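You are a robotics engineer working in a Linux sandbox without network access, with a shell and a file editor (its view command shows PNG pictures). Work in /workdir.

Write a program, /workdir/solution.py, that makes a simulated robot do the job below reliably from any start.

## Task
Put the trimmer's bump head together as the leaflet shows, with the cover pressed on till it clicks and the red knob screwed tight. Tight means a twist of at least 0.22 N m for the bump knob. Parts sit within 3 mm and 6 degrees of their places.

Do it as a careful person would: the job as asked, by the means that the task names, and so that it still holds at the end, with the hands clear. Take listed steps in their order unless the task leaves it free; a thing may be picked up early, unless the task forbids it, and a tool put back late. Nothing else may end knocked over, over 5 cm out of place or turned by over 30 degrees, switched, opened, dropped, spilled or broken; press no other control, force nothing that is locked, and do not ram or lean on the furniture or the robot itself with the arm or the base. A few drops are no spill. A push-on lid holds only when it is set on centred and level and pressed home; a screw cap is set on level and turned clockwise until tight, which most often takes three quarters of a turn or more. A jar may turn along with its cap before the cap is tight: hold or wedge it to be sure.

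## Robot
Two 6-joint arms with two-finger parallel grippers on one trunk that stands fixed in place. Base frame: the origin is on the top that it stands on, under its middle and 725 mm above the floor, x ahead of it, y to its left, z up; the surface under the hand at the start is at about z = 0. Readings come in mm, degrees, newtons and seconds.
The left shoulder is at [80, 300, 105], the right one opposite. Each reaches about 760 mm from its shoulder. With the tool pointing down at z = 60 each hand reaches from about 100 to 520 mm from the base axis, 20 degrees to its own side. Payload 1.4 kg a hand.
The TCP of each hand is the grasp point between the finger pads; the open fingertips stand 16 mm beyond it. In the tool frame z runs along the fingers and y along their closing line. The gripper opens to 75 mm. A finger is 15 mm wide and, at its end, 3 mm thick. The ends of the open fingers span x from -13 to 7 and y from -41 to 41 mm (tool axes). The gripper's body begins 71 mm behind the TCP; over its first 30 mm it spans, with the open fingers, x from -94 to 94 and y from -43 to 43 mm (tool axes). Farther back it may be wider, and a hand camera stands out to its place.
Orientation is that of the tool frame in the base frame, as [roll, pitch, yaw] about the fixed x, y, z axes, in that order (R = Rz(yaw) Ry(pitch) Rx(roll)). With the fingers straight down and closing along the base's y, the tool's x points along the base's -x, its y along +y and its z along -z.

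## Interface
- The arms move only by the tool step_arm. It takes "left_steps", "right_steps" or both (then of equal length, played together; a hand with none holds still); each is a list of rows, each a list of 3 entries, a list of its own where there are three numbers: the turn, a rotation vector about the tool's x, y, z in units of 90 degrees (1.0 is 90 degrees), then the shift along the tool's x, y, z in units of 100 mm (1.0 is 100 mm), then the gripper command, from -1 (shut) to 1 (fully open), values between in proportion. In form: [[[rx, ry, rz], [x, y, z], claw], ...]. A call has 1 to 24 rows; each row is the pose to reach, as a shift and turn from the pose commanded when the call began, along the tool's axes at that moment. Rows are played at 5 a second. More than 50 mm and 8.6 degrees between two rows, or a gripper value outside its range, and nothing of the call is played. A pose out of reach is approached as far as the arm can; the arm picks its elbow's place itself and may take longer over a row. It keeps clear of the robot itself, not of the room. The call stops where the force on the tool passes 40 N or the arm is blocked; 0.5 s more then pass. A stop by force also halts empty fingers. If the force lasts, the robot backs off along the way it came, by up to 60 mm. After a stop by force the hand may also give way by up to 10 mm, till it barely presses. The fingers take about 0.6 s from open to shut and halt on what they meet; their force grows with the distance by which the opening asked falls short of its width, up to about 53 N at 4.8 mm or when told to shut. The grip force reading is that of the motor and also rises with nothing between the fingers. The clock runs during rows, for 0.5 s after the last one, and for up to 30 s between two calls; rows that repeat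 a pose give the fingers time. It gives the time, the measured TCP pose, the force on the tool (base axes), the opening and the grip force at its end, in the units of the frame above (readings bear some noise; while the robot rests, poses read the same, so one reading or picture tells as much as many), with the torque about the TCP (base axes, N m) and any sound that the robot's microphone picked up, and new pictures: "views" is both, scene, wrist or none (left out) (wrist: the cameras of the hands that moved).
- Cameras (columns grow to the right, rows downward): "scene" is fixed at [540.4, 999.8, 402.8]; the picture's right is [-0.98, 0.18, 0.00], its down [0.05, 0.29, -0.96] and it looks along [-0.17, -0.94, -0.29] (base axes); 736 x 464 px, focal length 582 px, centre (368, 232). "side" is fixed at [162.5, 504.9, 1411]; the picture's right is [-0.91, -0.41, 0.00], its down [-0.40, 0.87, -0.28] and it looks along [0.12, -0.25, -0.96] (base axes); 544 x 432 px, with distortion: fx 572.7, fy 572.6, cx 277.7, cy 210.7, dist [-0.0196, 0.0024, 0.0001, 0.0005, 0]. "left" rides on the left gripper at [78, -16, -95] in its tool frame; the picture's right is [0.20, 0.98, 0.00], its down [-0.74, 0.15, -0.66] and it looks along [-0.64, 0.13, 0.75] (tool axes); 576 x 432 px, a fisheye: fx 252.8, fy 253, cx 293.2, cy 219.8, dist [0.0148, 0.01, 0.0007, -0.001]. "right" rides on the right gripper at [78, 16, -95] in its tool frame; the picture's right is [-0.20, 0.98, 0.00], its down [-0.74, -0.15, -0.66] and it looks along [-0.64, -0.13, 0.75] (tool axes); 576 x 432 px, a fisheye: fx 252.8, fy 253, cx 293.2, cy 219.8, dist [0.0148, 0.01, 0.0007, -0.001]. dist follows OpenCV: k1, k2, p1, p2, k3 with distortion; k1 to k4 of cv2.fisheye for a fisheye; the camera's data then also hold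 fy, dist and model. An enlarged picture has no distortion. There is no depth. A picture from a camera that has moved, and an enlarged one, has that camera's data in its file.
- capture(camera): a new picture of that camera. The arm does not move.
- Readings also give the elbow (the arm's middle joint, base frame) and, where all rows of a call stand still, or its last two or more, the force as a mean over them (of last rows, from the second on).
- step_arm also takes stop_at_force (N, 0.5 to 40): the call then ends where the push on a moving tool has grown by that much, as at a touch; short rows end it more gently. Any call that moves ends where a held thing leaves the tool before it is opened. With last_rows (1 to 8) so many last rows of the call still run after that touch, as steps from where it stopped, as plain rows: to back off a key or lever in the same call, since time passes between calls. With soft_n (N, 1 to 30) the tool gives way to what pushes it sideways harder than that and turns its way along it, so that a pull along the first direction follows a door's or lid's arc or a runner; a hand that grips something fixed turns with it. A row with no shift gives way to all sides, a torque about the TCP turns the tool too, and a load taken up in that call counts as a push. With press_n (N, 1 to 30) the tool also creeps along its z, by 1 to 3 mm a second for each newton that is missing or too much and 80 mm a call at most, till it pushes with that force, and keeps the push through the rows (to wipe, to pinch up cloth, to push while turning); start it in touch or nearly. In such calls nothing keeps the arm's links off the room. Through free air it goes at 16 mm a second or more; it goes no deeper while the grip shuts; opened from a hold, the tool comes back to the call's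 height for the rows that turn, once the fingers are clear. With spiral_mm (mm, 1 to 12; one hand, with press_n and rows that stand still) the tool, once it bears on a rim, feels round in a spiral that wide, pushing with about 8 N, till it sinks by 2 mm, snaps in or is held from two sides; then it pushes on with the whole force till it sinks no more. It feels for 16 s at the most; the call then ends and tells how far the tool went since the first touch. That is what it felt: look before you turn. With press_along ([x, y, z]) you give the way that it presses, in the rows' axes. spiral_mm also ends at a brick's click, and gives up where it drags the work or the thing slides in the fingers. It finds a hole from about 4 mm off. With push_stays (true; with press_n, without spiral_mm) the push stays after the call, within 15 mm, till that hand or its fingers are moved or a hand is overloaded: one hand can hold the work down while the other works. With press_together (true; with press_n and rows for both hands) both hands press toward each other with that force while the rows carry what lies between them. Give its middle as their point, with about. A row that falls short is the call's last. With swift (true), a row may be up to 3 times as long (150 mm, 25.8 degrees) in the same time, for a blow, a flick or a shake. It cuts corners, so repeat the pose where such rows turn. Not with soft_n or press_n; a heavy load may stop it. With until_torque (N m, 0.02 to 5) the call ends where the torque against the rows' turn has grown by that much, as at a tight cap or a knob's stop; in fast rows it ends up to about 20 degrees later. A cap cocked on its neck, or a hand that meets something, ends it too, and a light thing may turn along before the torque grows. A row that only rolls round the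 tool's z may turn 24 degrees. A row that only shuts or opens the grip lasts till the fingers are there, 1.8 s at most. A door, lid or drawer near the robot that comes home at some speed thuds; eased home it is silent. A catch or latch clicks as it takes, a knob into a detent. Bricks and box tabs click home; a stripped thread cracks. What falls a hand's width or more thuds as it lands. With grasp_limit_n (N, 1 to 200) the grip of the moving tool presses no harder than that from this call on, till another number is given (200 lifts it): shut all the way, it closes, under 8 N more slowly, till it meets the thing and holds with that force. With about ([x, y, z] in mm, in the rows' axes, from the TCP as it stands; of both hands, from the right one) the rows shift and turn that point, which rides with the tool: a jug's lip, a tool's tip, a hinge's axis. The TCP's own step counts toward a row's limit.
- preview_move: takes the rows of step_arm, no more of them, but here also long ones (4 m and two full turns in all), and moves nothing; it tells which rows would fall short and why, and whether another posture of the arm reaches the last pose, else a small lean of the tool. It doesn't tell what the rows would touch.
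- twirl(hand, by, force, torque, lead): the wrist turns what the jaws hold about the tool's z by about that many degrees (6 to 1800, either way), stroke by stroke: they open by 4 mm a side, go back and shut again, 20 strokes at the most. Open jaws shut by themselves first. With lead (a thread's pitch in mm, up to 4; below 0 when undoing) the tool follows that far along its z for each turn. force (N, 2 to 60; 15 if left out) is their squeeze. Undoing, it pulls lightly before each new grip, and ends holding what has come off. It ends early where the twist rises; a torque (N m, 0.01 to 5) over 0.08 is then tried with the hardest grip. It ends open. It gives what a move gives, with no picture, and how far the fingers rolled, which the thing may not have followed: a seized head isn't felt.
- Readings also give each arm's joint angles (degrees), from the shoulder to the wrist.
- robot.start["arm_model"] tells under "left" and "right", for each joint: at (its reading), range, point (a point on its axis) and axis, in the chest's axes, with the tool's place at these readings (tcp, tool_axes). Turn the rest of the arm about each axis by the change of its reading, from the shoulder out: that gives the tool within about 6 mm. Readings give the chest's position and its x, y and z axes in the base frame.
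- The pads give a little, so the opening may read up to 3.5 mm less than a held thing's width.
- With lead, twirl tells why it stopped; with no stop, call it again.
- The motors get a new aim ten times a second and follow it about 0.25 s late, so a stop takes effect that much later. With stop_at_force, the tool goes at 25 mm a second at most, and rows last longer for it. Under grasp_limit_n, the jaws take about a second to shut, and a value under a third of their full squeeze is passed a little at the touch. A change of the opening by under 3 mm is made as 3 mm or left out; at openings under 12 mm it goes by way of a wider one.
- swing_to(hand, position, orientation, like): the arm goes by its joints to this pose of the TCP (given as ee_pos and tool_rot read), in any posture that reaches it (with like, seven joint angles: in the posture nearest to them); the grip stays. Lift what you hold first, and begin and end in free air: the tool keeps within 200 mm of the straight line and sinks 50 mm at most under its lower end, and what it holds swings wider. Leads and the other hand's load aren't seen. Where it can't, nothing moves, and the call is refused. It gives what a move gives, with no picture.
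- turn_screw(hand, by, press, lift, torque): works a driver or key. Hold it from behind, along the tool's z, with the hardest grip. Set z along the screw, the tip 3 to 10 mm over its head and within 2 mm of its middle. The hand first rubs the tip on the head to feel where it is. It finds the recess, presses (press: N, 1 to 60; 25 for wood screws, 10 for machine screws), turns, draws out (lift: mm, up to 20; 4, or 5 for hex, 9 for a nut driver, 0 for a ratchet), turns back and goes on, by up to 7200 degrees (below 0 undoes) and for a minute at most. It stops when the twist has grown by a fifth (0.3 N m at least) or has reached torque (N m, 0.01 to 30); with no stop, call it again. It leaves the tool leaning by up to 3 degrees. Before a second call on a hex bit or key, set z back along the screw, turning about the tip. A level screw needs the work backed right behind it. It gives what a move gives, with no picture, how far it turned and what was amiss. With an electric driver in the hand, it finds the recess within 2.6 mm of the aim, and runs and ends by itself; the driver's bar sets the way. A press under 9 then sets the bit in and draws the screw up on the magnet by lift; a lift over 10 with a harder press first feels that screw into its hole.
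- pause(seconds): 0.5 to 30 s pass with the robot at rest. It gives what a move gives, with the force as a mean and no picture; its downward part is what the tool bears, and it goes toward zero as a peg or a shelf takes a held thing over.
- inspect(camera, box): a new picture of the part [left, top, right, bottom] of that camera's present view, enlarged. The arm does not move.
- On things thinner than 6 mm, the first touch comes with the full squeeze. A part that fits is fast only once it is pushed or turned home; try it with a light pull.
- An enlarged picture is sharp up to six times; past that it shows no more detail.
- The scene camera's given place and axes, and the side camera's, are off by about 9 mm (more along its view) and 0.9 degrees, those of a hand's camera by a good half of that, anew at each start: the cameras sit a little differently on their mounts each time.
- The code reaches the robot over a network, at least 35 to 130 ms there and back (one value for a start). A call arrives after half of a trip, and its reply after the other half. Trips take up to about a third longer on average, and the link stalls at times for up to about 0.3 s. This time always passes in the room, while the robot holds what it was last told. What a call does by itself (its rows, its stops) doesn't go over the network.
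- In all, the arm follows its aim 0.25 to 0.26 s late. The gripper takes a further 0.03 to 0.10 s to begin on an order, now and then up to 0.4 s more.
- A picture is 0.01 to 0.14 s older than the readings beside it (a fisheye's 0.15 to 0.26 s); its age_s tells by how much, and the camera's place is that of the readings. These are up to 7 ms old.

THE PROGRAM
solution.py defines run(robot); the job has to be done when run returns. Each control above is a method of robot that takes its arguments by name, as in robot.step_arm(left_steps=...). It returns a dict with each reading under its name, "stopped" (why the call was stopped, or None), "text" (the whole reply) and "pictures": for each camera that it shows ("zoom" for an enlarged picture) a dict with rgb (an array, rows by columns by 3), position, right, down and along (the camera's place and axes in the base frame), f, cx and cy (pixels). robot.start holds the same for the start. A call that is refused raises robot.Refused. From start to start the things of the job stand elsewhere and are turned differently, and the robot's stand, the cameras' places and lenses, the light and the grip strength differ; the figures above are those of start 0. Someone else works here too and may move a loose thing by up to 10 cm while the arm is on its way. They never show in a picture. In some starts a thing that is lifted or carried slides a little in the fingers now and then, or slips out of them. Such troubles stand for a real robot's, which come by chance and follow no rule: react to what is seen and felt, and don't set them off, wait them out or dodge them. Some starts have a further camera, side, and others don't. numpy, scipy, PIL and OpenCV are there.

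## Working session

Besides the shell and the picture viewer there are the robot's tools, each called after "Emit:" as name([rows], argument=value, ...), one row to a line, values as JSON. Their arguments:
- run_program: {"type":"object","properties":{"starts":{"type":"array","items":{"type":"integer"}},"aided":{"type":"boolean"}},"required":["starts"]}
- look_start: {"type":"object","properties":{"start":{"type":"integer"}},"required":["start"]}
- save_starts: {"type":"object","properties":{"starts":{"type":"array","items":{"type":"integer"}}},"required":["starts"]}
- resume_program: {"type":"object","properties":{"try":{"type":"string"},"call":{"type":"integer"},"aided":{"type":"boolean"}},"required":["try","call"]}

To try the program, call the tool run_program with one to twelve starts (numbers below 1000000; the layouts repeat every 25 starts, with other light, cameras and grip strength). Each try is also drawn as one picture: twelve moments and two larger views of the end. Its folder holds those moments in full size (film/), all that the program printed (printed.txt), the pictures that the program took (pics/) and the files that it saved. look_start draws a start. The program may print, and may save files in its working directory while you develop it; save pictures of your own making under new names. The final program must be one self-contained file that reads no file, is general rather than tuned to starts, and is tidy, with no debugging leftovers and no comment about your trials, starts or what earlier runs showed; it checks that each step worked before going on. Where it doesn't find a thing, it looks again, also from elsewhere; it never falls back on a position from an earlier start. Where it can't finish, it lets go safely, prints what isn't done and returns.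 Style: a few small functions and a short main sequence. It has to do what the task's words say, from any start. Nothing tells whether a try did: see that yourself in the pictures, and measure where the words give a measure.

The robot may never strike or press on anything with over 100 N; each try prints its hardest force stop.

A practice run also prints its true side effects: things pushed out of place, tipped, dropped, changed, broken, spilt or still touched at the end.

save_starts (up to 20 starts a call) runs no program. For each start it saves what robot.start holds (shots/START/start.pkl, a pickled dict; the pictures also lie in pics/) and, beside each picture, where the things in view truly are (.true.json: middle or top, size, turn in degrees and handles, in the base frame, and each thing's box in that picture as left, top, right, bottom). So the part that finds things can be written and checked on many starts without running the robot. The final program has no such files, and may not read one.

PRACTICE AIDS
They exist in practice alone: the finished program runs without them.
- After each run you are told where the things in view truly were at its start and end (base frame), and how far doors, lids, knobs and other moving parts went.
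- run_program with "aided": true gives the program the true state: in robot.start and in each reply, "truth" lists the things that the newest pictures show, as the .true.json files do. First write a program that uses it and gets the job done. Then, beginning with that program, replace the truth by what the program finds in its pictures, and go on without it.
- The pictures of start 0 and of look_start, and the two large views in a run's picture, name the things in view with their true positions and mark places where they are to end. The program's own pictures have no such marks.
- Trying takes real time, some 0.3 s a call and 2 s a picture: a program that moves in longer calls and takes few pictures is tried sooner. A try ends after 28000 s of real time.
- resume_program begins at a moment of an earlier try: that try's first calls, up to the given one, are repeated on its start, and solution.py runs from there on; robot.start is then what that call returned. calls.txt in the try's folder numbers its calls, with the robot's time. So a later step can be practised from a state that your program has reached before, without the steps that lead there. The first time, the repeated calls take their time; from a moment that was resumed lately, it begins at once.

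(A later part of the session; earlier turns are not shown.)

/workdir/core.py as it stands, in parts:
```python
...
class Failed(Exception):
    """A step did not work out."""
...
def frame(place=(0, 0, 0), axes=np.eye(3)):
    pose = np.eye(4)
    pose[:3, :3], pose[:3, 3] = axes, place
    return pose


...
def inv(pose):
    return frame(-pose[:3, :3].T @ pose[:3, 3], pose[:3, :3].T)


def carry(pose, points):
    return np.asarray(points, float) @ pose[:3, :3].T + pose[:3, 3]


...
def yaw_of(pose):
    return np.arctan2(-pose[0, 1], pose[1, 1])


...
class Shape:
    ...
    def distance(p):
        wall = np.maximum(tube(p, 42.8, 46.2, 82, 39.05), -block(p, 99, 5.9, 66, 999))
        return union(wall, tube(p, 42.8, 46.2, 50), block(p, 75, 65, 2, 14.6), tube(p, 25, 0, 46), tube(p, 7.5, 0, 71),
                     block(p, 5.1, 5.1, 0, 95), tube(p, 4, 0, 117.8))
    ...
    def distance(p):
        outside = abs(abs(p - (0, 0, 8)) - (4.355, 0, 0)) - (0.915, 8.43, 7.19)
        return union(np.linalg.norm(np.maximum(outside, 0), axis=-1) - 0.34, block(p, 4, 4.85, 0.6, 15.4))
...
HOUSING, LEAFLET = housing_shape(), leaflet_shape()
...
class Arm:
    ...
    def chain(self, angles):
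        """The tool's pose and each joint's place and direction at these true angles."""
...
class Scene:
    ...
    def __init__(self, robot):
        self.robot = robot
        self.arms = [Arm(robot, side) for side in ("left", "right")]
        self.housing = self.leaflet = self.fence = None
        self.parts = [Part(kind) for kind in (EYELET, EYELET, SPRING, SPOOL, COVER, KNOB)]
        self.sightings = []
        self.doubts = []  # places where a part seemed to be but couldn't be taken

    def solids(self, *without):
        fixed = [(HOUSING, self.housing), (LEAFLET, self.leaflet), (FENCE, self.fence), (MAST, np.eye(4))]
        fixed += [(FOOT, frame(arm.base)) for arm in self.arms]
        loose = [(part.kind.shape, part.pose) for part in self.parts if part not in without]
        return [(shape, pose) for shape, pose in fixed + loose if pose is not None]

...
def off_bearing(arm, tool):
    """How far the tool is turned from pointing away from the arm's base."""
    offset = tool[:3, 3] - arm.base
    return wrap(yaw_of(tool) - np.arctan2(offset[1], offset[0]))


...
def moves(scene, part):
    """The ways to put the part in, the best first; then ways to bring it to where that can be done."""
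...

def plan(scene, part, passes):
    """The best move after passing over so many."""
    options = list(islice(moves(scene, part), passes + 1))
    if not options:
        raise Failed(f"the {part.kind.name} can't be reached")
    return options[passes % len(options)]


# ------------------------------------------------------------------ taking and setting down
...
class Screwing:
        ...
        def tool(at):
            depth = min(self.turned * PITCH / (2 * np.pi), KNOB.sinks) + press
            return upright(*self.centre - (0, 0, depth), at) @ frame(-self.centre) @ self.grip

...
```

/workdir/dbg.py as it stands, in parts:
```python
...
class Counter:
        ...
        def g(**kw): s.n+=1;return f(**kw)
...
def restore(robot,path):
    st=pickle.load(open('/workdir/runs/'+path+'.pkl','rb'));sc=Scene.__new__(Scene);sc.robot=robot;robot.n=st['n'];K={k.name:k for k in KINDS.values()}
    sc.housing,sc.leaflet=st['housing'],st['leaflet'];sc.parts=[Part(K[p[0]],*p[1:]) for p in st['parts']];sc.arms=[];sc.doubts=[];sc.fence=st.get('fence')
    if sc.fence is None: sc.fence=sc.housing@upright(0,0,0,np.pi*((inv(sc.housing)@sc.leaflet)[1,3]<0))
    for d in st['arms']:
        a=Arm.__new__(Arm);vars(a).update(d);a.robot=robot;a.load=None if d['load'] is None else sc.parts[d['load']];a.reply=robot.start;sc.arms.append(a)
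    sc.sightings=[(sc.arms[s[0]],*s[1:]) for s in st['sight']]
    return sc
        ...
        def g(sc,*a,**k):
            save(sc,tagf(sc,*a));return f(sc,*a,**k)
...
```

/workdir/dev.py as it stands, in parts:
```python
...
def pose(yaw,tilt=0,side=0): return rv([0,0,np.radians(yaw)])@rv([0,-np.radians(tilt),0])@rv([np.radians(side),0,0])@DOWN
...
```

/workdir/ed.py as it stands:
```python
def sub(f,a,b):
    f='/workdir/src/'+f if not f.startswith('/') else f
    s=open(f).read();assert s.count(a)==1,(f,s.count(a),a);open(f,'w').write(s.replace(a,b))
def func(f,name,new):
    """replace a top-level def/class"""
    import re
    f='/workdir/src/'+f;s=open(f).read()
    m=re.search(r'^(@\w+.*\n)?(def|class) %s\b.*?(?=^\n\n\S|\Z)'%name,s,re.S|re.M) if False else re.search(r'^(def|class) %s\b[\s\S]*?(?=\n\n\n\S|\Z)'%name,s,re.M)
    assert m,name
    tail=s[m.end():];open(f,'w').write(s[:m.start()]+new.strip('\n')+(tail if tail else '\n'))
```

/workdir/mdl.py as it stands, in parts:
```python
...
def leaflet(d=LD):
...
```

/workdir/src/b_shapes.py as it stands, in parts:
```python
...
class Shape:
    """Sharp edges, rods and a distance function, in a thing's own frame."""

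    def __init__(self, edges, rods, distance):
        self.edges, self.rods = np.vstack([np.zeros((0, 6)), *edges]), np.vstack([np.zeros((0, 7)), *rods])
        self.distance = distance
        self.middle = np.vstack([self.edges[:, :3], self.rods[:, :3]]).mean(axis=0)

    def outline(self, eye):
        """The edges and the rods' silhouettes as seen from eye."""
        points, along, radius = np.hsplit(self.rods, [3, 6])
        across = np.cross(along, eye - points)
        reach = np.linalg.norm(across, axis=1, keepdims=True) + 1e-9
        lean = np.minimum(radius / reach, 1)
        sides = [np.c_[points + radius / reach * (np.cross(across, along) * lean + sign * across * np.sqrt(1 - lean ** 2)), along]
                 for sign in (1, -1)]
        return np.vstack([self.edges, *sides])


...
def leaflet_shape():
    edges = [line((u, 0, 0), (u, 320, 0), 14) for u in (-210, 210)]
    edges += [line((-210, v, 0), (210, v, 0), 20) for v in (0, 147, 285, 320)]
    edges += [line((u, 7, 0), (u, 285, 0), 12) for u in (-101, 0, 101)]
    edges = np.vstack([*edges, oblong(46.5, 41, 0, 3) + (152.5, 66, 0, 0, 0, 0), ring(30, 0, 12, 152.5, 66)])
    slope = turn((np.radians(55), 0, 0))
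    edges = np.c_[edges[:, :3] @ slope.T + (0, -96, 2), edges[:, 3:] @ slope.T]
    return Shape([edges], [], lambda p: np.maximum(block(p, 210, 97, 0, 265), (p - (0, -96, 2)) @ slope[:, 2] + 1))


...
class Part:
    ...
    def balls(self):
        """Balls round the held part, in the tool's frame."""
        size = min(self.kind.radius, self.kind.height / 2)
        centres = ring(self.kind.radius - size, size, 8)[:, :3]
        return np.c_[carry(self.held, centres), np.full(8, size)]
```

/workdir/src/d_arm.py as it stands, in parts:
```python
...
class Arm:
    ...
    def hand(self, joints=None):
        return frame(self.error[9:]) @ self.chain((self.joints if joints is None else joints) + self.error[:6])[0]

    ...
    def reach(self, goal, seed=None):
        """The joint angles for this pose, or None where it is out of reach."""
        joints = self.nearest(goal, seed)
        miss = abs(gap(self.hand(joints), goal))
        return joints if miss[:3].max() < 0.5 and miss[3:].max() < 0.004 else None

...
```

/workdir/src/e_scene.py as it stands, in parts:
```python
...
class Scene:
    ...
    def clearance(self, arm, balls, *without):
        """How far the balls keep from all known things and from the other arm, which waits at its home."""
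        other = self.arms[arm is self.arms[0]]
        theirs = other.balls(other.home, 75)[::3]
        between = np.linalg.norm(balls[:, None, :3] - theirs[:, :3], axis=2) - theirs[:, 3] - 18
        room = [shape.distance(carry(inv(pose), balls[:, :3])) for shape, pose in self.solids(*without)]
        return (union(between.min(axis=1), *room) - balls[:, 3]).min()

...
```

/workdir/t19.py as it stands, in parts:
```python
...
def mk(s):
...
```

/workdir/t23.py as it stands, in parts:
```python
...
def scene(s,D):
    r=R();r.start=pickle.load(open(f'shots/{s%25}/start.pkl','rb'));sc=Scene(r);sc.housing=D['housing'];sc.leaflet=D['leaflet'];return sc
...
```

```bash
cd /workdir && cat src/i_fit.py src/j_main.py; cat dbg.py; cat build.py
```

```text
# ------------------------------------------------------------------ putting parts in

PITCH = 1.25
THREAD = 2 * np.pi * KNOB.sinks / PITCH  # how far the knob turns till it is down
TIGHT = 0.55  # N m as read: the twist asked for, and the wrist's friction with room to spare


@dataclass
class Sight:
    """What one close-up shows: the housing, and in its frame the held part, the hand and the camera."""
    housing: np.ndarray
    part: np.ndarray
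    hand: np.ndarray
    eye: np.ndarray

    def nudge(self, start, goal):
        """The hand's nudge in the base frame that takes a pose riding with it from start to goal."""
        return gap(self.housing @ self.hand, self.housing @ goal @ inv(start) @ self.hand)


def stand_on(arm, sight, ledge):
    """Takes the held part to stand at the height of this ledge, which tells its distance from the camera."""
    ray = carry(sight.part, arm.load.kind.shape.middle) - sight.eye
    sight.part = frame(ray * (ledge - sight.part[2, 3]) / ray[2]) @ sight.part
    arm.load.held = inv(sight.hand) @ sight.part


def inspect_housing(scene, picture, part, pose):
    """The housing's pose in a close-up that also shows this part at this pose."""
    others = [picture.hand, (part.kind.shape, pose), *scene.solids(part)]
    shape, others = (CLOSED, others[:2]) if part.kind is KNOB else (HOUSING, others)
    fit = locate(picture, shape, scene.housing, 10, [4, 4, 3, 0.005, 0.005, 0.01], others, grain=0.6)
    if fit.score < 0.15:
        raise Failed("the housing isn't seen")
    return fit.pose


def inspect_both(scene, arm):
    part = arm.load
    middle = (carry(arm.hand(), part.held[:3, 3]) + carry(scene.housing, (0, 0, 70))) / 2
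    picture = arm.close_up(middle, 70 if part.kind is EYELET else 90)
    pose = inspect_held(arm, picture, scene.solids())
    housing = inspect_housing(scene, picture, part, pose)
    return Sight(housing, inv(housing) @ pose, inv(housing) @ arm.hand(), carry(inv(housing), picture.pose[:3, 3]))


def aligned(kind, seat, pose):
    """The pose straight above the seat and level with this pose."""
    return upright(*seat[:2, 3], pose[2, 3], yaw_of(pose if kind.symmetry == ROUND else seat))


def hover(scene, arm, seat):
    """Carries the held part to just above its entry and trims its place by what the camera sees."""
    kind = arm.load.kind
    above = kind.entry + HOVER
    scene.travel(arm, arm.nearest(scene.housing @ raised(seat, above + 8 - seat[2, 3]) @ inv(arm.load.held)))
    for _ in range(2):
        sight = inspect_both(scene, arm)
        arm.shift(sight.nudge(sight.part, raised(aligned(kind, seat, sight.part), above - sight.part[2, 3])))


def peck(arm, delta, height):
    """Nudges the hand by way of a point height mm above its goal. It always comes in from one side, so the joints' play repeats."""
    start = arm.hand(arm.aim)
    goal = nudged(start, delta)
    side = np.cross((0, 0, 1), goal[:3, 3] - arm.base)
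    poses = [raised(start, z) for z in np.linspace(0, goal[2, 3] + height - start[2, 3], 4)[1:]]
    poses += [frame(side * mm / np.linalg.norm(side)) @ raised(goal, height) for mm in (5, 6, 2, 0)]
    poses += [raised(goal, z) for z in np.linspace(height, 0, int(height / 2.5) + 2)[1:]]
    arm.play([arm.nearest(pose, arm.aim) for pose in [*poses, goal]])


def dither(count):
    """The next offset of a slowly widening search."""
    return np.sqrt(count) * np.array([0.35 * np.cos(2.4 * count), 0.35 * np.sin(2.4 * count), 0, 0, 0, 0.01 * np.sin(1.7 * count)])


def rub(arm):
    """Circles the hand twice round its aim, so that a part which it presses down lightly slides about."""
    offsets = [7 * min(turns, 1) * turn((0, 0, 2 * np.pi * turns))[0] for turns in np.linspace(0.1, 2, 20)]
    arm.play([arm.nearest(frame(offset) @ arm.hand(arm.aim), arm.aim) for offset in offsets] + [arm.aim] * 2)


def feel_rim(scene, arm, seat, lower):
    """Stands the eyelet on the rim outside its slot, to learn exactly how it lies in the fingers."""
    peck(arm, np.r_[scene.housing[:3, :3] @ seat[:3, 3] * (0.1, 0.1, 0) - (0, 0, lower), 0, 0, 0], 14)
    sight, shape = inspect_both(scene, arm), EYELET.shape
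    log("rim", sight.part[:3, 3], "lag", arm.lag()[:3])
    if arm.lag()[2] < -4:
        stand_on(arm, sight, EYELET.entry)
    picture = arm.close_up(carry(sight.housing @ sight.part, shape.middle), 26)
    others = [picture.hand, (HOUSING, sight.housing)]
    fit = refine(picture, shape, sight.housing @ sight.part, [2, 2, 0.02, 0.01, 0.01, 0.02], others, 1)
    return sight, inv(arm.hand()) @ fit.pose


def enter_slot(scene, arm, seat, short):
    """Sets the eyelet on its slot and rubs it about till it sinks in, then lowers it as far as the fingers may go."""
    entry = raised(seat, EYELET.entry - EYELET.seat)
    sight, held = feel_rim(scene, arm, seat, HOVER + 7)
    for _ in range(14):
        miss = gap(entry, sight.hand @ held)
        if miss[2] < -3.5 and np.linalg.norm(miss[:2]) < 3:
            return arm.shift((0, 0, min(EYELET.seat + short - EYELET.entry - miss[2], 0)), 3)
        peck(arm, sight.nudge(sight.hand @ held, entry) * (0.8, 0.8, 1, 0, 0, 0.8) - (0, 0, 5 + arm.lag()[2], 0, 0, 0), 12)
        rub(arm)
        sight = inspect_both(scene, arm)
        felt, seen = (carry(pose, (0, 0, 8)) - sight.eye for pose in (sight.hand @ held, sight.part))
        log("try", _, carry(inv(entry) @ sight.hand @ held, (0, 0, 0)), np.degrees(gap(entry, sight.part)[3:]), "%.1f" % (np.linalg.norm(np.cross(felt, seen)) / np.linalg.norm(seen)), "lag", arm.lag()[:3])
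        if np.linalg.norm(np.cross(felt, seen)) > 1.2 * np.linalg.norm(seen):
            sight, held = feel_rim(scene, arm, seat, 3)
    raise Failed("an eyelet doesn't go into its slot")


def slide_on(scene, arm, seat):
    """Lowers the held part down the shaft to its seat. Where it catches, it is lifted a little and tried again."""
    kind, catches, free = arm.load.kind, 0, min(arm.lag()[2], 1)
    while catches < 16:
        sight, borne = inspect_both(scene, arm), arm.lag()[2] < free - 5
        for ledge in kind.ledges:
            if borne and abs(sight.part[2, 3] - ledge) < 7:
                stand_on(arm, sight, ledge)
        above, trim = sight.part[2, 3] - seat[2, 3], sight.nudge(sight.part, aligned(kind, seat, sight.part))
        log("slide", sight.part[:3, 3], np.degrees(trim[3:]), "lag", arm.lag()[:3], borne)
        if above < (2.5 if borne else -5):
            return
        if borne:
            arm.relax()
            peck(arm, trim + dither(catches) - (0, 0, 9, 0, 0, 0), 15)
            catches += 1
        else:
            arm.shift(0.5 * trim - (0, 0, np.clip(above + 7, 4, 13), 0, 0, 0), 3)
            catches += 0.25
    raise Failed(f"the {kind.name} doesn't go down to its seat")


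def press_home(arm):
    """Pushes the cover down harder and harder till it is heard to snap in."""
    for _ in range(14):
        moved = arm.shift((0, 0, -6), 2.5)
        log("press", arm.lag()[:3], arm.reply[arm.side + "_contact_force"], arm.reply.get("heard"))
        if any(word in str(arm.reply.get("heard")) for word in ("snap", "click")):
            return
        if not moved:
            break
    raise Failed("the cover doesn't click")


class Screwing:
    """Turns the held knob about its own axis in strokes, taking a new grip for each."""

    def __init__(self, scene, arm):
        self.arm, self.knob = arm, arm.load
        pose = arm.hand() @ self.knob.held
        self.low, self.high = swing(scene, self.knob, arm, pose, self.knob.held)
        self.centre, self.grip = pose[:3, 3], arm.hand()
        self.angle = self.turned = 0.0  # of the hand, anticlockwise; of the knob, clockwise

    def roll(self, angle, press, pace=0.1, **options):
        def tool(at):
            depth = min(self.turned * PITCH / (2 * np.pi), KNOB.sinks) + press
            return upright(*self.centre - (0, 0, depth), at) @ frame(-self.centre) @ self.grip

        path = [self.arm.aim]
        for at in np.linspace(self.angle, angle, int(abs(angle - self.angle) / pace) + 2)[1:]:
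            path.append(self.arm.nearest(tool(at), path[-1]))
        done = self.arm.play(path[1:] + path[-1:], **options)
        reached = angle if done else angle + wrap(gap(tool(angle), self.arm.hand())[5])
        self.turned += (self.angle - reached) * (self.arm.load is not None)
        self.angle = reached
        return done

    def regrip(self, angle):
        self.roll(self.angle, 0)
        self.arm.load = None
        self.arm.grip(self.knob.width + 16)
        self.roll(angle, 0, 0.13)
        self.arm.load = self.knob
        self.arm.grip(0)

    def is_tight(self):
        """Winds the wrist up in small steps to see whether the knob bears the twist."""
        for _ in range(8):
            self.roll(self.angle - 0.05, 0)
            log("wind", self.arm.reply[self.arm.side + "_ft_torque"], np.degrees(self.arm.lag()[5]))
            if -self.arm.hand()[:3, 2] @ self.arm.reply[self.arm.side + "_ft_torque"] > TIGHT:
                return True
        return False

    def tighten(self):
        while self.turned < 1.7 * THREAD:
            done = self.roll(self.low, 5 if self.turned < 6 else 2, until_torque=0.3)
            log("stroke", "%.0f" % np.degrees(self.turned), done, self.arm.lag()[:3], self.arm.reply[self.arm.side + "_ft_torque"], self.arm.width)
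            if not done:
                if self.angle < self.low + 0.45:
                    self.regrip(0)
                if self.is_tight():
                    return True
            if self.angle < self.low + 0.2:
                self.regrip(self.high)
        return False

    def undo(self):
        while self.turned > -2:
            self.regrip(self.low)
            self.roll(self.high, 0)


def screw_tight(scene, arm):
    screwing = Screwing(scene, arm)
    log("swing", np.degrees([screwing.low, screwing.high]))
    if not screwing.tighten() or screwing.turned < 0.7 * THREAD:
        screwing.undo()
        raise Failed("the knob doesn't screw down tight")


def look_at_seat(scene, arm, part, seat):
    """Looks for the part on or above its seat and notes its pose; True if it is all the way down."""
    kind, seat = part.kind, raised(seat, -part.kind.sinks)
    picture = arm.close_up(carry(scene.housing, (0, 0, 75)), 85)
    housing = inspect_housing(scene, picture, part, scene.housing @ seat)
    others = [picture.hand, (HOUSING, housing), *scene.solids(part)[1:]]
    if kind is EYELET:
        picture = arm.close_up(carry(housing @ seat, (0, 0, 14)), 36)
    fits = [refine(picture, kind.shape, housing @ raised(seat, z), [0.3, 0.3, 3, 0.02, 0.02, 0.02], others, 1.5)
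            for z in np.arange(0, kind.entry - seat[2, 3] + 1, 2)]
    fit = max(fits, key=lambda fit: fit.score * min(fit.share + 0.3, 1))
    miss = gap(seat, inv(housing) @ fit.pose)
    log("seated", kind.name, "%.2f" % fit.score, miss[:3], np.degrees(miss[3:]), " ".join("%.0f" % (100 * f.score) for f in fits))
    log.draw(picture, kind.shape, fit.pose, others)
    part.pose = scene.housing @ raised(seat, miss[2]) if fit.score > 0.22 else None
    return part.pose is not None and abs(miss[2]) < {SPRING: 8, KNOB: 4.5}.get(kind, 3) and np.linalg.norm(miss[3:5]) < 0.09


def put_in(scene, part, move):
    arm, kind, seat = move.grasp.arm, part.kind, inv(scene.housing) @ move.goal
    hover(scene, arm, seat)
    if kind is EYELET:
        enter_slot(scene, arm, seat, move.grasp.short)
    else:
        slide_on(scene, arm, seat)
    if kind is COVER:
        press_home(arm)
    if kind is KNOB:
        screw_tight(scene, arm)
    let_go(arm, max(kind.entry - kind.seat + 5, 30))
    for _ in range(2):
        if look_at_seat(scene, arm, part, seat):
            part.home = True
            return
        arm.shift((0, 0, 15))
    raise Failed(f"the {kind.name} doesn't sit in its place")
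# ------------------------------------------------------------------ the job

def clear_hands(scene):
    """Stands anything still held on the table and lifts the open hands away from the work."""
    for arm in scene.arms:
        part = arm.load
        if part and arm.width > part.width - 5:
            arm.relax()
            arm.shift((0, 0, max(140 - (arm.hand() @ part.held)[2, 3], 0)))
            set_down(scene, arm, next(resting_places(scene, arm)))
        arm.load = None
        if arm.hand()[2, 3] < 140:
            arm.grip(arm.width + 6)
            arm.glide(raised(arm.hand(), 150 - arm.hand()[2, 3]))


def resting_places(scene, arm):
    part = arm.load
    for spot in free_spots(scene, part, arm.hand()):
        pose = upright(*spot, 0)
        pose = pose @ upright(0, 0, 0, -off_bearing(arm, pose @ inv(part.held)))
        if elbow_room(scene, part, arm, raised(pose, 10) @ inv(part.held), 30, arm.width + 10) > 8:
            yield pose
    raise Failed("there is no room to put the part down")


def find_again(scene, part, near):
    """Finds a lost part, on the housing if it was lost there. One that only has to lie in its place may be home."""
    if np.linalg.norm(gap(near, scene.housing)[:2]) < 90:
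        for seat in seats(scene, part):
            for grasp, goal in islice((way for way in fittings(scene, part) if np.allclose(way[1][:3, 3], seat[:3, 3])), 1):
                scene.use(grasp.arm)
                scene.travel(grasp.arm, grasp.arm.nearest(raised(goal @ grasp.tool, 155 - (goal @ grasp.tool)[2, 3])))
                part.home = look_at_seat(scene, grasp.arm, part, inv(scene.housing) @ goal) and not part.kind.sinks
                if part.pose is not None:
                    return
    find_parts(scene, near)


def install(scene, part):
    """Puts one part in, by way of a handier spot if need be. After a mishap it finds the part again and starts over."""
    mishaps, near = 0, scene.housing
    for _ in range(10):
        try:
            if part.pose is None:
                find_again(scene, part, near)
            if part.home or part.pose is None:
                break
            near = part.pose
            move = approach(scene, part, mishaps // 2)
            log("move", part.kind.name, move.grasp.arm.side, move.grasp.width, np.degrees(np.arccos(min(1, -move.grasp.tool[2, 2]))).round(), move.final, move.goal[:3, 3])
            pick(scene, part, move.grasp)
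            if move.final:
                put_in(scene, part, move)
            else:
                set_down(scene, move.grasp.arm, move.goal)
        except Failed as mishap:
            print(f"Trying again: {mishap}.")
            mishaps += 1
            near = next((arm.hand() for arm in scene.arms if arm.load), near if part.pose is None else part.pose)
            part.pose = None
            clear_hands(scene)
    if not part.home:
        raise Failed(f"the {part.kind.name} couldn't be put in")


def run(robot):
    scene = Scene(robot)
    try:
        for arm in scene.arms:
            scene.wake(arm)
        scene.survey()
        find_parts(scene, scene.housing)
        for part in scene.parts:
            install(scene, part)
        print("The bump head is assembled.")
    except (Failed, robot.Refused) as trouble:
        print(f"Stopped: {trouble}. Not done:", ", ".join(part.kind.name for part in scene.parts if not part.home))
    try:
        clear_hands(scene)
        for arm in scene.arms:
            scene.travel(arm, arm.home)
    except (Failed, robot.Refused) as trouble:
        print(f"The hands couldn't be drawn back: {trouble}.")
"""development hooks: overlays and logs"""
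import core,cv2,numpy as np,pickle,os,time
from core import *
np.set_printoptions(precision=1,suppress=True,linewidth=170)
N=[0];LOG=[];T0=time.time();VERB=[False]
def show(pic,shape,pose,others=(),scale=1,img=None,col=(0,255,0)):
    im=cv2.resize(np.ascontiguousarray(pic.rgb[...,::-1]),None,fx=scale,fy=scale,interpolation=cv2.INTER_CUBIC) if img is None else img
    e=visible_edges(pic,shape,pose,[(shape,pose),*others] if others is not None else [])
    if len(e):
      px_,n=drawn(pic,e,pose)
      for p,nn in zip(px_,n):
        t=np.array([-nn[1],nn[0]])*1.5;c=(p+.5)*scale-.5
        cv2.line(im,tuple(((c-t)*16).astype(int)),tuple(((c+t)*16).astype(int)),col,1,cv2.LINE_AA,4)
    return im
def name(shape):
    for k,v in vars(core).items():
        if v is shape or getattr(v,'shape',None) is shape: return k.lower()
    return 'fingers'
def log(*a):
    with open('dbg.txt','a') as f: print('[%d]'%N[0],*a,file=f)
def draw(picture,shape,pose,others):
    if not hasattr(picture,'ov'): N[0]+=1;picture.n=N[0];picture.ov=None
    picture.ov=show(picture,shape,pose,others,img=picture.ov,col=(255,0,255));cv2.imwrite('fits/%03d.jpg'%picture.n,picture.ov)
log.draw=draw
def even(picture,shape,pose,others):
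    e=visible_edges(picture,shape,pose,[(shape,pose),*others] if others is not None else [])
    if len(e)<15: return 0
    sc=picture.scale(carry(pose,shape.middle));r=max(.25*sc,1);px,n=drawn(picture,e,pose);o,st=nearest_edges(picture,px,n,r)
    ag=st/(1+(o/(.7*r))**2)**2
    crowd=(np.linalg.norm(px[:,None]-px,axis=2)<1.5*sc).sum(1)
    return np.average(ag,weights=1/crowd)
def hook():
    os.makedirs('fits',exist_ok=True);core.log=log
    loc=core.locate
    def locate(picture,shape,guess,span,spread,others,*a,**k):
        f=loc(picture,shape,guess,span,spread,others,*a,**k)
        if picture.bend and shape is HOUSING: return f
        if not hasattr(picture,'ov'): N[0]+=1;picture.n=N[0];picture.ov=None
        if f.score>.2 or picture.ov is None:
            picture.ov=show(picture,shape,f.pose,others,img=picture.ov,col=(0,255,0) if shape in (HOUSING,CLOSED) else (255,0,255))
            cv2.imwrite('fits/%03d.jpg'%picture.n,picture.ov)
        g=gap(guess,f.pose);log('fit',name(shape),'%.2f/%.2f'%(f.score,f.share),f.pose[:3,3],'moved',g[:3],np.degrees(g[3:]),'even %.2f'%even(picture,shape,f.pose,others))
        return f
    core.locate=locate
    play=Arm.play
    def play2(self,path,**o):
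        r=play(self,path,**o);R=self.reply;s=self.side
        snd=[(k,v) for k,v in R.items() if 'sound' in k or 'heard' in k or 'out of reach' in k]
        if not r or snd or o or VERB[0]: log('play',s,o,R['stopped'],snd,'at',self.hand()[:3,3],'F',R[s+'_contact_force'],R[s+'_ft_torque'],'w',self.width,'t',R['t'])
        return r
    Arm.play=play2
def truth(r,name=None):
    tr=r.get('truth') or []
    if isinstance(tr,dict): tr=tr['things']
    return [t for t in tr if name is None or name in t['name']]
KINDS={'line eyelet':EYELET,'coil spring':SPRING,'line spool':SPOOL,'spool cover':COVER,'bump knob':KNOB}
ROB=[]
class Counter:
    def __init__(s,robot): ROB.append(s);s.r=robot;s.n=0;s.start=robot.start;s.Refused=robot.Refused
    def __getattr__(s,k):
        f=getattr(s.r,k)
        def g(**kw): s.n+=1;return f(**kw)
        return g
def save(sc,tag):
    st=dict(housing=sc.housing,leaflet=sc.leaflet,fence=sc.fence,n=sc.robot.n,parts=[(p.kind.name,p.pose,p.held,p.width,p.home) for p in sc.parts],
        arms=[{k:(v if k!='load' else (sc.parts.index(v) if v else None)) for k,v in vars(a).items() if k not in('robot','reply')} for a in sc.arms],
        sight=[(sc.arms.index(s[0]),*s[1:]) for s in sc.sightings])
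    pickle.dump(st,open(tag+'_%d.pkl'%sc.robot.n,'wb'));log('saved',tag,sc.robot.n,'real %.0f'%(time.time()-T0))
def restore(robot,path):
    st=pickle.load(open('/workdir/runs/'+path+'.pkl','rb'));sc=Scene.__new__(Scene);sc.robot=robot;robot.n=st['n'];K={k.name:k for k in KINDS.values()}
    sc.housing,sc.leaflet=st['housing'],st['leaflet'];sc.parts=[Part(K[p[0]],*p[1:]) for p in st['parts']];sc.arms=[];sc.doubts=[];sc.fence=st.get('fence')
    if sc.fence is None: sc.fence=sc.housing@upright(0,0,0,np.pi*((inv(sc.housing)@sc.leaflet)[1,3]<0))
    for d in st['arms']:
        a=Arm.__new__(Arm);vars(a).update(d);a.robot=robot;a.load=None if d['load'] is None else sc.parts[d['load']];a.reply=robot.start;sc.arms.append(a)
    sc.sightings=[(sc.arms[s[0]],*s[1:]) for s in st['sight']]
    return sc
def aided_parts(sc):
    T=truth(sc.robot.start)
    for t in T:
        if t['name'] in KINDS: sc.parts.append(Part(KINDS[t['name']],upright(*t['centre'][:2],0,np.radians(t['yaw']))))
def tell(sc,name,cam='scene'):
    print('truth',[(t['centre'],t['yaw'],t['tilt']) for t in truth(sc.robot.capture(camera=cam),name)])
def direct(sc,part,seat,tilts=TILTS,grip=None):
    k=part.kind
    for g in grasps(k,tilts):
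        if grip is not None and g.width!=grip: continue
        for a in sorted(sc.arms,key=lambda a:np.linalg.norm(a.base-sc.housing[:3,3])):
            s=stance(sc,a,part,sc.housing@raised(seat,g.short),g,k.entry-seat[2,3]+6-g.short,g.width+5)
            if s is None: continue
            p=stance(sc,a,part,part.pose,g,g.rise+8,min(75,g.width+18))
            if p is not None: part.pose=p;log('plan',a.side,g.width,np.degrees(np.arccos(min(1,-g.tool[2,2]))));return a,g,raised(inv(sc.housing)@s,-g.short)
    print('no plan')
def state(sc,a,seat=np.eye(4)):
    s=inspect_both(sc,a);lag=gap(a.hand(),a.hand(a.aim))[:3];log('seen',s.part[:3,3],np.degrees(gap(seat,s.part)[3:]),'lag',lag,'F',a.reply[a.side+'_contact_force'],a.reply[a.side+'_ft_torque']);return s,lag
def extra(a):
    return [(k,v) for k,v in a.reply.items() if k not in a.robot.start and k not in('truth','pictures','text') and 'mean' not in k and 'allow' not in k]

def hook_steps():
    def wrapf(name,tagf):
        f=getattr(core,name)
        def g(sc,*a,**k):
            save(sc,tagf(sc,*a));return f(sc,*a,**k)
        setattr(core,name,g)
    wrapf('install',lambda sc,p:'install%d'%sc.parts.index(p))
    wrapf('clear_hands',lambda sc:'clear')
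    wrapf('hover',lambda sc,*a:'hover')
    init=Failed.__init__
    def i2(self,*a):
        init(self,*a);log('FAILED',*a)
        if ROB and ('slip' in a[0] or 'slid' in a[0] or 'sit in' in a[0]):
            for cam in ('scene','left','right'): ROB[0].capture(camera=cam)
    Failed.__init__=i2
def main(robot):
    hook();hook_steps();core.run(Counter(robot));print('real %.0f'%(time.time()-T0))
def cont(robot,path,upto=6):
    hook();hook_steps();sc=restore(Counter(robot),path)
    for a in sc.arms: a.home=a.polar(*HOME)
    try:
        for p in sc.parts[:upto]:
            if not p.home: core.install(sc,p)
        print('assembled')
    except Failed as e: print('stopped',e)
    core.clear_hands(sc)
    for a in sc.arms: sc.travel(a,a.polar(*HOME))
    print('real %.0f'%(time.time()-T0))
import glob
open('/workdir/core.py','w').write(''.join(open(f).read().rstrip('\n')+'\n\n\n' for f in sorted(glob.glob('/workdir/src/*.py'))).rstrip('\n')+'\n')
```

```bash
cd /workdir && cat t19.py t34.py; ls runs | tail -15; ls runs/048_start52 | head -40
```

```text
import json,glob,pickle,sys,time,numpy as np,core
from core import *
from dbg import KINDS
H=pickle.load(open('tmp/housings.pkl','rb'))
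class R: pass
def mk(s):
    r=R();r.start=pickle.load(open(f'shots/{s}/start.pkl','rb'));sc=Scene(r)
    T={}
    for f in glob.glob(f'shots/{s}/pics/*.true.json'):
        for t in json.load(open(f))['things']: T[(t['name'],tuple(t['centre']))]=t
    sc.housing=upright(H[s][0],H[s][1],0,H[s][2])
    sc.parts=[]
    for n,k in KINDS.items():
        for t in T.values():
            if t['name']==n: sc.parts.append(Part(k,upright(*t['centre'][:2],0,np.radians(t['yaw']))))
    for t in T.values():
        if t['name']=='leaflet': sc.leaflet=upright(*t['centre'][:2],0,np.radians(t['yaw']))
    if sc.leaflet is not None: sc.fence=sc.housing@upright(0,0,0,np.pi*((inv(sc.housing)@sc.leaflet)[1,3]<0))
    for a in sc.arms: a.joints=a.polar(*HOME);a.aim=a.joints.copy()
    return sc
if __name__=='__main__':
  for s in map(int,sys.argv[1:]):
    sc=mk(s);out=[];t0=time.time()
    for p in sc.parts:
        for k in range(3):
            try: m=plan(sc,p,0)
            except Failed as e: out.append('FAIL '+str(e));break
            g=m.grasp;tl=np.degrees(np.arccos(min(1,-g.tool[2,2])))
            d='%s%s t%d w%d o%d/%d'%(p.kind.name[:3],g.arm.side[0].upper(),round(tl),g.width,np.degrees(off_bearing(g.arm,m.start@g.tool)),np.degrees(off_bearing(g.arm,m.goal@g.tool)))
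            if not m.final: d+=' ->(%d,%d)'%tuple(m.goal[:2,3])
            if m.final and p.kind is KNOB: d+=' sw%d'%np.degrees(np.ptp(swing(sc,p,g.arm,m.goal,inv(g.tool))))
            out.append(d);p.pose=m.goal
            if m.final: p.home=True;break
    print(s,'%.0fs'%(time.time()-t0),' | '.join(out),flush=True)
import dbg,core,pickle,glob,numpy as np,sys,json
from core import *
class R: start={};n=0
for f in sorted(glob.glob('runs/048_start52/hover*.pkl'),key=lambda f:int(f.split('_')[-1][:-4])):
    sc=dbg.restore(R(),f[5:-4]);a=[a for a in sc.arms if a.load][0]
    b=a.balls(a.joints,a.width+18);print(f[-13:],a.hand()[:3,3],'leaflet room',(LEAFLET.distance(carry(inv(sc.leaflet),b[:,:3]))-b[:,3]).min().round(),sc.leaflet[:3,3])
045_start28
046_start31
047_start28
048_start36
048_start37
048_start38
048_start39
048_start40
048_start42
048_start43
048_start44
048_start45
048_start48
048_start52
048_start72
calls.txt
clear_334.pkl
clear_84.pkl
dbg.txt
film
film.png
fits
hover_101.pkl
hover_129.pkl
hover_172.pkl
hover_204.pkl
hover_234.pkl
hover_60.pkl
install0_50.pkl
install1_80.pkl
install2_119.pkl
install3_162.pkl
install4_194.pkl
install5_224.pkl
pics
printed.txt
solution.py
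```

View /workdir/start0/pics/000_scene.png

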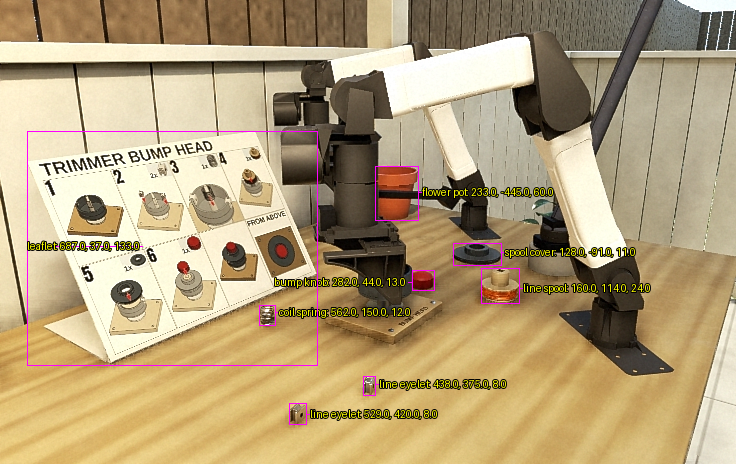

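```bash
cd /workdir && cat > t35.py <<'E'
import dbg,core,pickle,glob,numpy as np,sys,json
from core import *
np.set_printoptions(precision=2,suppress=True)
class R: start={};n=0
f='048_start52/hover_101'
sc=dbg.restore(R(),f);a=[a for a in sc.arms if a.load][0]
h,pl,ax=a.chain(a.joints)
print(h[:3,3],np.degrees(a.joints));print(pl);print(ax);print(carry(inv(h),pl))
for d in (40,60,80):
  for s in (1,-1):
    p=pl[4]+s*d*ax[4];print(d,s,p,LEAFLET.distance(carry(inv(sc.leaflet),p)))
print(sc.leaflet[:3,3],np.degrees(yaw_of(sc.leaflet)))
E
python3 t35.py; grep -n -A14 "saved install1" runs/048_start52/dbg.txt | cut -c1-200 | head -40; sed -n 80,102p runs/048_start52/calls.txt | cut -c1-200
```

```text
[404.2 252.4  33.9] [  8.7   26.87  91.8   59.49  88.94 -10.69]
[[ 59.9  300.    64.1 ]
 [ 79.67 297.   105.  ]
 [197.54 278.9  340.53]
 [438.56 242.05 275.67]
 [479.95 235.73 202.92]
 [441.94 240.86 166.42]]
[[ 0.    0.   -1.  ]
 [ 0.15  0.99  0.  ]
 [ 0.15  0.99  0.  ]
 [ 0.15  0.99  0.  ]
 [ 0.99 -0.15  0.03]
 [-0.03  0.02  1.  ]]
[[ 339.3   -69.97  -41.22]
 [ 318.24  -66.73  -81.45]
 [ 192.9   -47.47 -312.99]
 [ -44.26   -1.28 -240.37]
 [ -82.84    7.41 -166.34]
 [ -44.03    0.05 -131.07]]
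40 1 [519.47 229.68 204.21] 63.28329114363534
40 -1 [440.43 241.78 201.64] 126.28972258447142
60 1 [539.23 226.66 204.85] 47.531683283426354
60 -1 [420.67 244.81 201.  ] 142.04133044468043
80 1 [558.99 223.63 205.49] 31.78007542321737
80 -1 [400.91 247.83 200.36] 157.79293830488945
[548.46 248.88  -1.35] -88.71271728023522
52:[31] saved install1 80 real 312
53-[32] fit eyelet 0.52/1.00 [387.2 304.5  -0.1] moved [-0.6  1.6 -0.1] [ 0.1  0.1 -0. ] even 0.53
54-[32] move eyelet left 18 6.0 True [254.5 237.6  66. ]
55-[33] fit eyelet 0.04/1.00 [395.8 297.9   0. ] moved [ 8.6 -6.6  0.1] [-0.  0.  1.] even 0.04
56-[33] FAILED the eyelet isn't where it was
57-[33] saved clear 84 real 325
58-[34] fit eyelet 0.21/1.00 [368.2 417.6   0.1] moved [24.2 10.6  0.1] [ -0.1  -0.2 -57.9] even 0.13
59-[35] fit eyelet 0.00/0.00 [312.3 246.8   0. ] moved [-10.7 -19.2   0. ] [  0.   0. -90.] even 0.00
60-[36] fit eyelet 0.49/1.00 [410.8 251.9   1.9] moved [0.8 6.9 1.9] [  0.2   0.  -18.8] even 0.58
61-[37] fit eyelet 0.59/1.00 [412.5 248.6  -0.1] moved [ 1.7 -3.3 -0.1] [-0.   0.  -0.1] even 0.59
62-[37] move eyelet left 18 6.0 True [254.5 237.6  66. ]
63-[38] fit eyelet 0.63/1.00 [412.3 247.6  -0.7] moved [-0.2 -0.9 -0.7] [-0.1  0.1 -0.2] even 0.65
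64-[39] fit eyelet 0.63/1.00 [412.2 247.4  -0.8] moved [-0.1 -0.3 -0.1] [-0.1  0.   0.1] even 0.65
65-[40] fit eyelet 0.56/0.63 [408.2 246.4  11.1] moved [-0.3 -0.6 -0.6] [ 0.   0.4 -0.4] even 0.56
66-[40] held across 0.9 deeper 0.4
80 138.7 s inspect
81 144.2 s step_arm
82 144.3 s inspect
83 147.3 s step_arm
84 147.4 s inspect
85 149.4 s step_arm
86 153.1 s step_arm
87 156.5 s step_arm
88 156.6 s capture
89 156.7 s inspect
90 157.5 s inspect
91 157.9 s inspect
92 162.0 s step_arm
93 162.1 s inspect
94 164.7 s step_arm
95 164.8 s inspect
96 166.9 s step_arm
97 167.0 s inspect
98 168.6 s step_arm
99 169.9 s step_arm
100 171.5 s step_arm
101 171.6 s inspect
102 176.9 s step_arm
```

```bash
cd /workdir && cat > e1.py <<'E'
from ed import *
sub('b_shapes.py','''    """Sharp edges, rods and a distance function, in a thing's own frame."""

    def __init__(self, edges, rods, distance):
        self.edges, self.rods = np.vstack([np.zeros((0, 6)), *edges]), np.vstack([np.zeros((0, 7)), *rods])
        self.distance = distance
''','''    """Sharp edges, rods and a distance function in a thing's own frame, and the berth that the hands give it."""

    def __init__(self, edges, rods, distance, berth=0.0):
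        self.edges, self.rods = np.vstack([np.zeros((0, 6)), *edges]), np.vstack([np.zeros((0, 7)), *rods])
        self.distance, self.berth = distance, berth
''')
sub('b_shapes.py',"(p - (0, -96, 2)) @ slope[:, 2] + 1))","(p - (0, -96, 2)) @ slope[:, 2] + 1), 14)")
sub('e_scene.py',"room = [shape.distance(carry(inv(pose), balls[:, :3])) for shape","room = [shape.distance(carry(inv(pose), balls[:, :3])) - shape.berth for shape")
E
python3 e1.py && python3 build.py && nproc && (for i in 0 1 2 3; do python3 t19.py $(seq $i 4 24) > tmp/p$i.txt & done; wait; cat tmp/p?.txt | sort -n | cut -c1-260)
```

```text
2
0 3s eyeL t12 w18 o-54/62 | eyeL t6 w18 o-36/74 | sprL t24 w22 o-18/-22 | spoL t6 w29 o22/-6 | covL t6 w50 o-11/-6 | knoL t6 w41 o5/-6 sw189
1 4s eyeL t6 w12 o-103/-24 | eyeL t6 w18 o-73/76 | sprL t12 w22 o1/-4 | spoL t12 w29 o2/-19 | covL t12 w50 o-1/-4 | knoL t24 w41 o-55/-4 sw163
2 1s eyeL t6 w18 o-79/-96 | eyeL t6 w18 o-26/108 | sprL t6 w22 o6/6 | spoL t6 w29 o95/6 | covL t6 w50 o-4/6 | knoL t6 w41 o40/6 sw189
3 2s eyeL t6 w18 o15/75 | eyeL t6 w12 o65/-2 | sprL t6 w22 o105/-8 | spoL t12 w29 o-14/-8 | covL t12 w50 o5/6 | knoL t6 w41 o-73/6 sw189
4 2s eyeL t6 w18 o-63/80 | eyeR t6 w18 o-81/-9 | sprL t6 w22 o4/-2 | spoL t18 w29 o-67/-2 | covL t6 w50 o95/-2 | knoL t6 w41 o-2/-2 sw189
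5 3s eyeL t6 w18 o-72/65 | eyeL t6 w18 o77/75 | sprL t12 w22 o-9/-4 | spoL t12 w29 o4/-19 | covL t12 w50 o-4/-4 | knoL t18 w41 o1/-4 sw163
6 4s eyeL t6 w18 o-37/-57 | eyeL t6 w18 o-84/-47 | sprL t6 w22 o1/37 | spoL t12 w29 o-27/37 | covL t12 w50 o6/-7 | knoR t6 w41 o5/16 ->(340,-60) | knoL t6 w41 o19/-7 sw189
7 7s eyeL t6 w18 o-61/-92 | eyeL t6 w18 o22/-66 | FAIL the spring can't be reached | spoL t6 w29 o-64/11 | covL t6 w50 o-7/-3 | knoL t6 w41 o-2/-3 sw189
8 2s eyeL t6 w18 o3/67 | eyeL t12 w18 o20/-102 | sprL t12 w22 o-2/-2 | spoL t12 w29 o32/-17 | covL t12 w50 o90/-2 | knoL t12 w41 o-12/-2 sw163
9 1s eyeL t6 w18 o67/77 | eyeL t6 w18 o-36/-88 | sprL t6 w22 o-5/-5 | spoL t6 w29 o73/-5 | covL t6 w50 o5/-5 | knoL t6 w41 o-5/-5 sw189
10 2s eyeL t24 w12 o-5/-34 | eyeR t6 w18 o54/-28 | sprR t6 w22 o6/-31 | spoR t12 w29 o-1/-31 | covR t6 w50 o-2/-1 | knoR t6 w41 o6/-1 sw189
11 1s eyeL t6 w18 o-48/-45 | eyeL t6 w18 o-53/-35 | sprL t6 w22 o1/-40 | spoL t6 w29 o11/-40 | covR t12 w50 o5/-4 | knoL t6 w41 o-50/4 sw189
12 1s eyeL t6 w18 o-53/73 | eyeL t6 w12 o-75/0 | sprL t6 w22 o-2/-8 | spoL t6 w29 o-22/-8 | covL t6 w50 o0/6 | knoL t6 w41 o3/6 sw189
13 1s eyeR t6 w18 o-103/85 | eyeR t6 w12 o-56/8 | sprR t6 w22 o3/2 | spoR t12 w29 o33/2 | covR t6 w50 o-6/2 | knoR t6 w41 o-2/2 sw189
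14 7s FAIL the eyelet can't be reached | eyeL t6 w18 o-42/-72 | sprL t6 w22 o2/24 | spoL t37 w29 o2/0 ->(310,30) | spoL t6 w29 o0/24 | covL t18 w50 o-3/-5 | knoL t6 w41 o14/-5 sw189
15 3s eyeL t6 w18 o-80/71 | eyeL t6 w18 o5/83 | sprL t12 w22 o-2/-12 | spoL t12 w29 o-2/-12 | covL t12 w50 o-7/2 | knoL t18 w41 o-46/2 sw163
16 3s eyeL t6 w18 o-37/9 | eyeR t37 w12 o59/56 ->(160,-60) | eyeR t6 w18 o-34/-81 | sprR t6 w22 o-20/1 | spoR t12 w29 o0/1 | covR t6 w50 o0/1 | knoR t6 w41 o0/1 sw189
17 3s eyeL t6 w18 o87/61 | eyeL t6 w12 o-41/-16 | sprL t24 w22 o-2/-23 | spoL t12 w29 o1/-23 | covL t6 w50 o-7/7 | knoL t6 w41 o-2/7 sw189
18 3s eyeL t24 w18 o54/7 | eyeR t6 w18 o18/-68 | sprR t12 w22 o-7/15 | spoR t12 w29 o1/15 | covR t12 w50 o6/0 | knoR t24 w41 o-4/0 sw171
19 2s eyeL t12 w12 o-11/-26 | eyeL t6 w18 o-18/75 | sprL t6 w22 o21/-20 | spoL t12 w29 o-25/-20 | covR t6 w50 o-4/-2 ->(280,0) | covL t6 w50 o0/-5 | knoL t6 w41 o-13/-5 sw189
20 3s eyeL t6 w18 o21/60 | eyeL t6 w18 o-25/73 | sprL t6 w22 o68/-23 | spoL t6 w29 o-40/-23 | covR t6 w50 o34/7 ->(400,0) | covL t6 w50 o0/6 | knoL t6 w41 o6/6 sw189
21 5s eyeL t6 w18 o-53/69 | eyeL t6 w18 o40/81 | FAIL the spring can't be reached | spoL t12 w29 o37/-14 | covR t6 w50 o-6/-2 ->(280,-30) | covL t6 w50 o0/0 | knoL t6 w41 o18/0 sw189
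22 3s eyeL t12 w18 o-103/29 | eyeL t6 w18 o-87/36 | sprL t6 w22 o0/32 | spoL t51 w29 o-26/65 ->(400,-30) | spoL t12 w29 o34/32 | covL t24 w50 o-28/2 | knoL t6 w41 o-20/2 sw189
23 2s eyeL t6 w18 o-9/-57 | eyeL t12 w18 o50/-48 | sprL t6 w22 o-3/37 | spoL t12 w29 o6/37 | covR t24 w50 o-4/7 | knoL t18 w41 o4/7 sw180
24 3s eyeL t0 w18 o-101/58 | eyeL t6 w18 o-69/70 | sprL t24 w22 o15/-25 | spoL t12 w29 o-19/-25 | covL t6 w50 o6/4 | knoL t6 w41 o27/4 sw189
```

```bash
cd /workdir && cat > e1.py <<'E'
from ed import *
sub('b_shapes.py','''    """Sharp edges, rods and a distance function in a thing's own frame, and the berth that the hands give it."""

    def __init__(self, edges, rods, distance, berth=0.0):
        self.edges, self.rods = np.vstack([np.zeros((0, 6)), *edges]), np.vstack([np.zeros((0, 7)), *rods])
        self.distance, self.berth = distance, berth
''','''    """Sharp edges, rods and a distance function, in a thing's own frame."""

    def __init__(self, edges, rods, distance):
        self.edges, self.rods = np.vstack([np.zeros((0, 6)), *edges]), np.vstack([np.zeros((0, 7)), *rods])
        self.distance = distance
''')
sub('b_shapes.py',"(p - (0, -96, 2)) @ slope[:, 2] + 1), 14)","(p - (0, -96, 2)) @ slope[:, 2] + 1))")
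sub('e_scene.py',"room = [shape.distance(carry(inv(pose), balls[:, :3])) - shape.berth for shape, pose in self.solids(*without)]",
"room = [shape.distance(carry(inv(pose), balls[:, :3])) - self.berth * (shape is LEAFLET)\n                for shape, pose in self.solids(*without)]")
sub('e_scene.py',"        self.doubts = []","        self.berth = 0.0  # the further room that is left to the leaflet, whose place is only roughly known\n        self.doubts = []")
func('g_plan.py','plan','''def plan(scene, part, passes):
    """The best move after passing over so many."""
    for scene.berth in (14, 7, 0):
        options = list(islice(moves(scene, part), passes + 1))
        if options:
            return options[passes % len(options)]
    raise Failed(f"the {part.kind.name} can't be reached")
''')
E
python3 e1.py && python3 build.py && sed -i 's/sc.doubts=\[\];/sc.doubts=[];sc.berth=0;/' dbg.py && sed -i "s/            if not m.final: d+=/            d+=' b%d'%sc.berth if sc.berth<14 else ''\n            if not m.final: d+=/" t19.py && (for i in 0 1; do python3 t19.py $(seq $i 2 24) > tmp/p$i.txt & done; wait; cat tmp/p[01].txt | sort -n > tmp/b14.txt); sed -i 's/in (14, 7, 0)/in (0,)/' core.py; (for i in 0 1; do python3 t19.py $(seq $i 2 24) > tmp/p$i.txt & done; wait; cat tmp/p[01].txt | sort -n | sed 's/ b0//g' > tmp/b0.txt); python3 build.py; python3 - <<'E'
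for a,b in zip(open('/workdir/tmp/b0.txt'),open('/workdir/tmp/b14.txt')):
    n,t,a=a.strip().split(' ',2);_,t2,b=b.strip().split(' ',2);A=a.split(' | ');B=b.split(' | ')
    if A!=B: print(n,t,t2,[x for x in A if x not in B],'=>',[x for x in B if x not in A])
E
```

```text
20 1s 1s ['covR t6 w50 o4/7 ->(400,0)'] => ['covR t6 w50 o34/7 ->(400,0)']
```

```bash
cd /workdir && grep -n "berth" t19.py; grep -E "^(7|14|21) " tmp/b14.txt tmp/b0.txt | cut -c1-200; python3 - <<'E'
from t19 import *
for s,i in ((7,2),(14,0),(14,1),(21,2)):
    sc=mk(s);p=sc.parts[i];m=plan(sc,p,0);g=m.grasp
    j=g.arm.reach(m.start@g.tool);b=g.arm.balls(j,g.wide);d=LEAFLET.distance(carry(inv(sc.leaflet),b[:,:3]))-b[:,3]
    print(s,p.kind.name,p.pose[:2,3],'in leaflet',carry(inv(sc.leaflet),p.pose[:3,3]).round(),'berth',sc.berth,'room',d.min().round(1),'ball',carry(inv(g.arm.hand(j)),b[d.argmin(),:3]).round(),b[d.argmin(),3],'tilt',np.degrees(np.arccos(min(1,-g.tool[2,2]))).round(),'off',np.degrees(off_bearing(g.arm,m.start@g.tool)).round())
E
```

```text
30:            d+=' b%d'%sc.berth if sc.berth<14 else ''
tmp/b14.txt:7 9s eyeL t6 w18 o-61/-92 | eyeL t6 w18 o22/-66 | FAIL the spring can't be reached | spoL t6 w29 o-64/11 | covL t6 w50 o-7/-3 | knoL t6 w41 o-2/-3 sw189
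tmp/b14.txt:14 3s FAIL the eyelet can't be reached | eyeL t6 w18 o-42/-72 | sprL t6 w22 o2/24 | spoL t37 w29 o2/0 ->(310,30) | spoL t6 w29 o0/24 | covL t18 w50 o-3/-5 | knoL t6 w41 o14/-5 sw189
tmp/b14.txt:21 10s eyeL t6 w18 o-53/69 | eyeL t6 w18 o40/81 | FAIL the spring can't be reached | spoL t12 w29 o37/-14 | covR t6 w50 o-6/-2 ->(280,-30) | covL t6 w50 o0/0 | knoL t6 w41 o18/0 sw189
tmp/b0.txt:7 2s eyeL t6 w18 o-61/-92 | eyeL t6 w18 o22/-66 | FAIL the spring can't be reached | spoL t6 w29 o-64/11 | covL t6 w50 o-7/-3 | knoL t6 w41 o-2/-3 sw189
tmp/b0.txt:14 4s FAIL the eyelet can't be reached | eyeL t6 w18 o-42/-72 | sprL t6 w22 o2/24 | spoL t37 w29 o2/0 ->(310,30) | spoL t6 w29 o0/24 | covL t18 w50 o-3/-5 | knoL t6 w41 o14/-5 sw189
tmp/b0.txt:21 3s eyeL t6 w18 o-53/69 | eyeL t6 w18 o40/81 | FAIL the spring can't be reached | spoL t12 w29 o37/-14 | covR t6 w50 o-6/-2 ->(280,-30) | covL t6 w50 o0/0 | knoL t6 w41 o18/0 sw189Traceback (most recent call last):
  File "<stdin>", line 3, in <module>
  File "/workdir/core.py", line 1070, in plan
    raise Failed(f"the {part.kind.name} can't be reached")
core.Failed: the spring can't be reached
```

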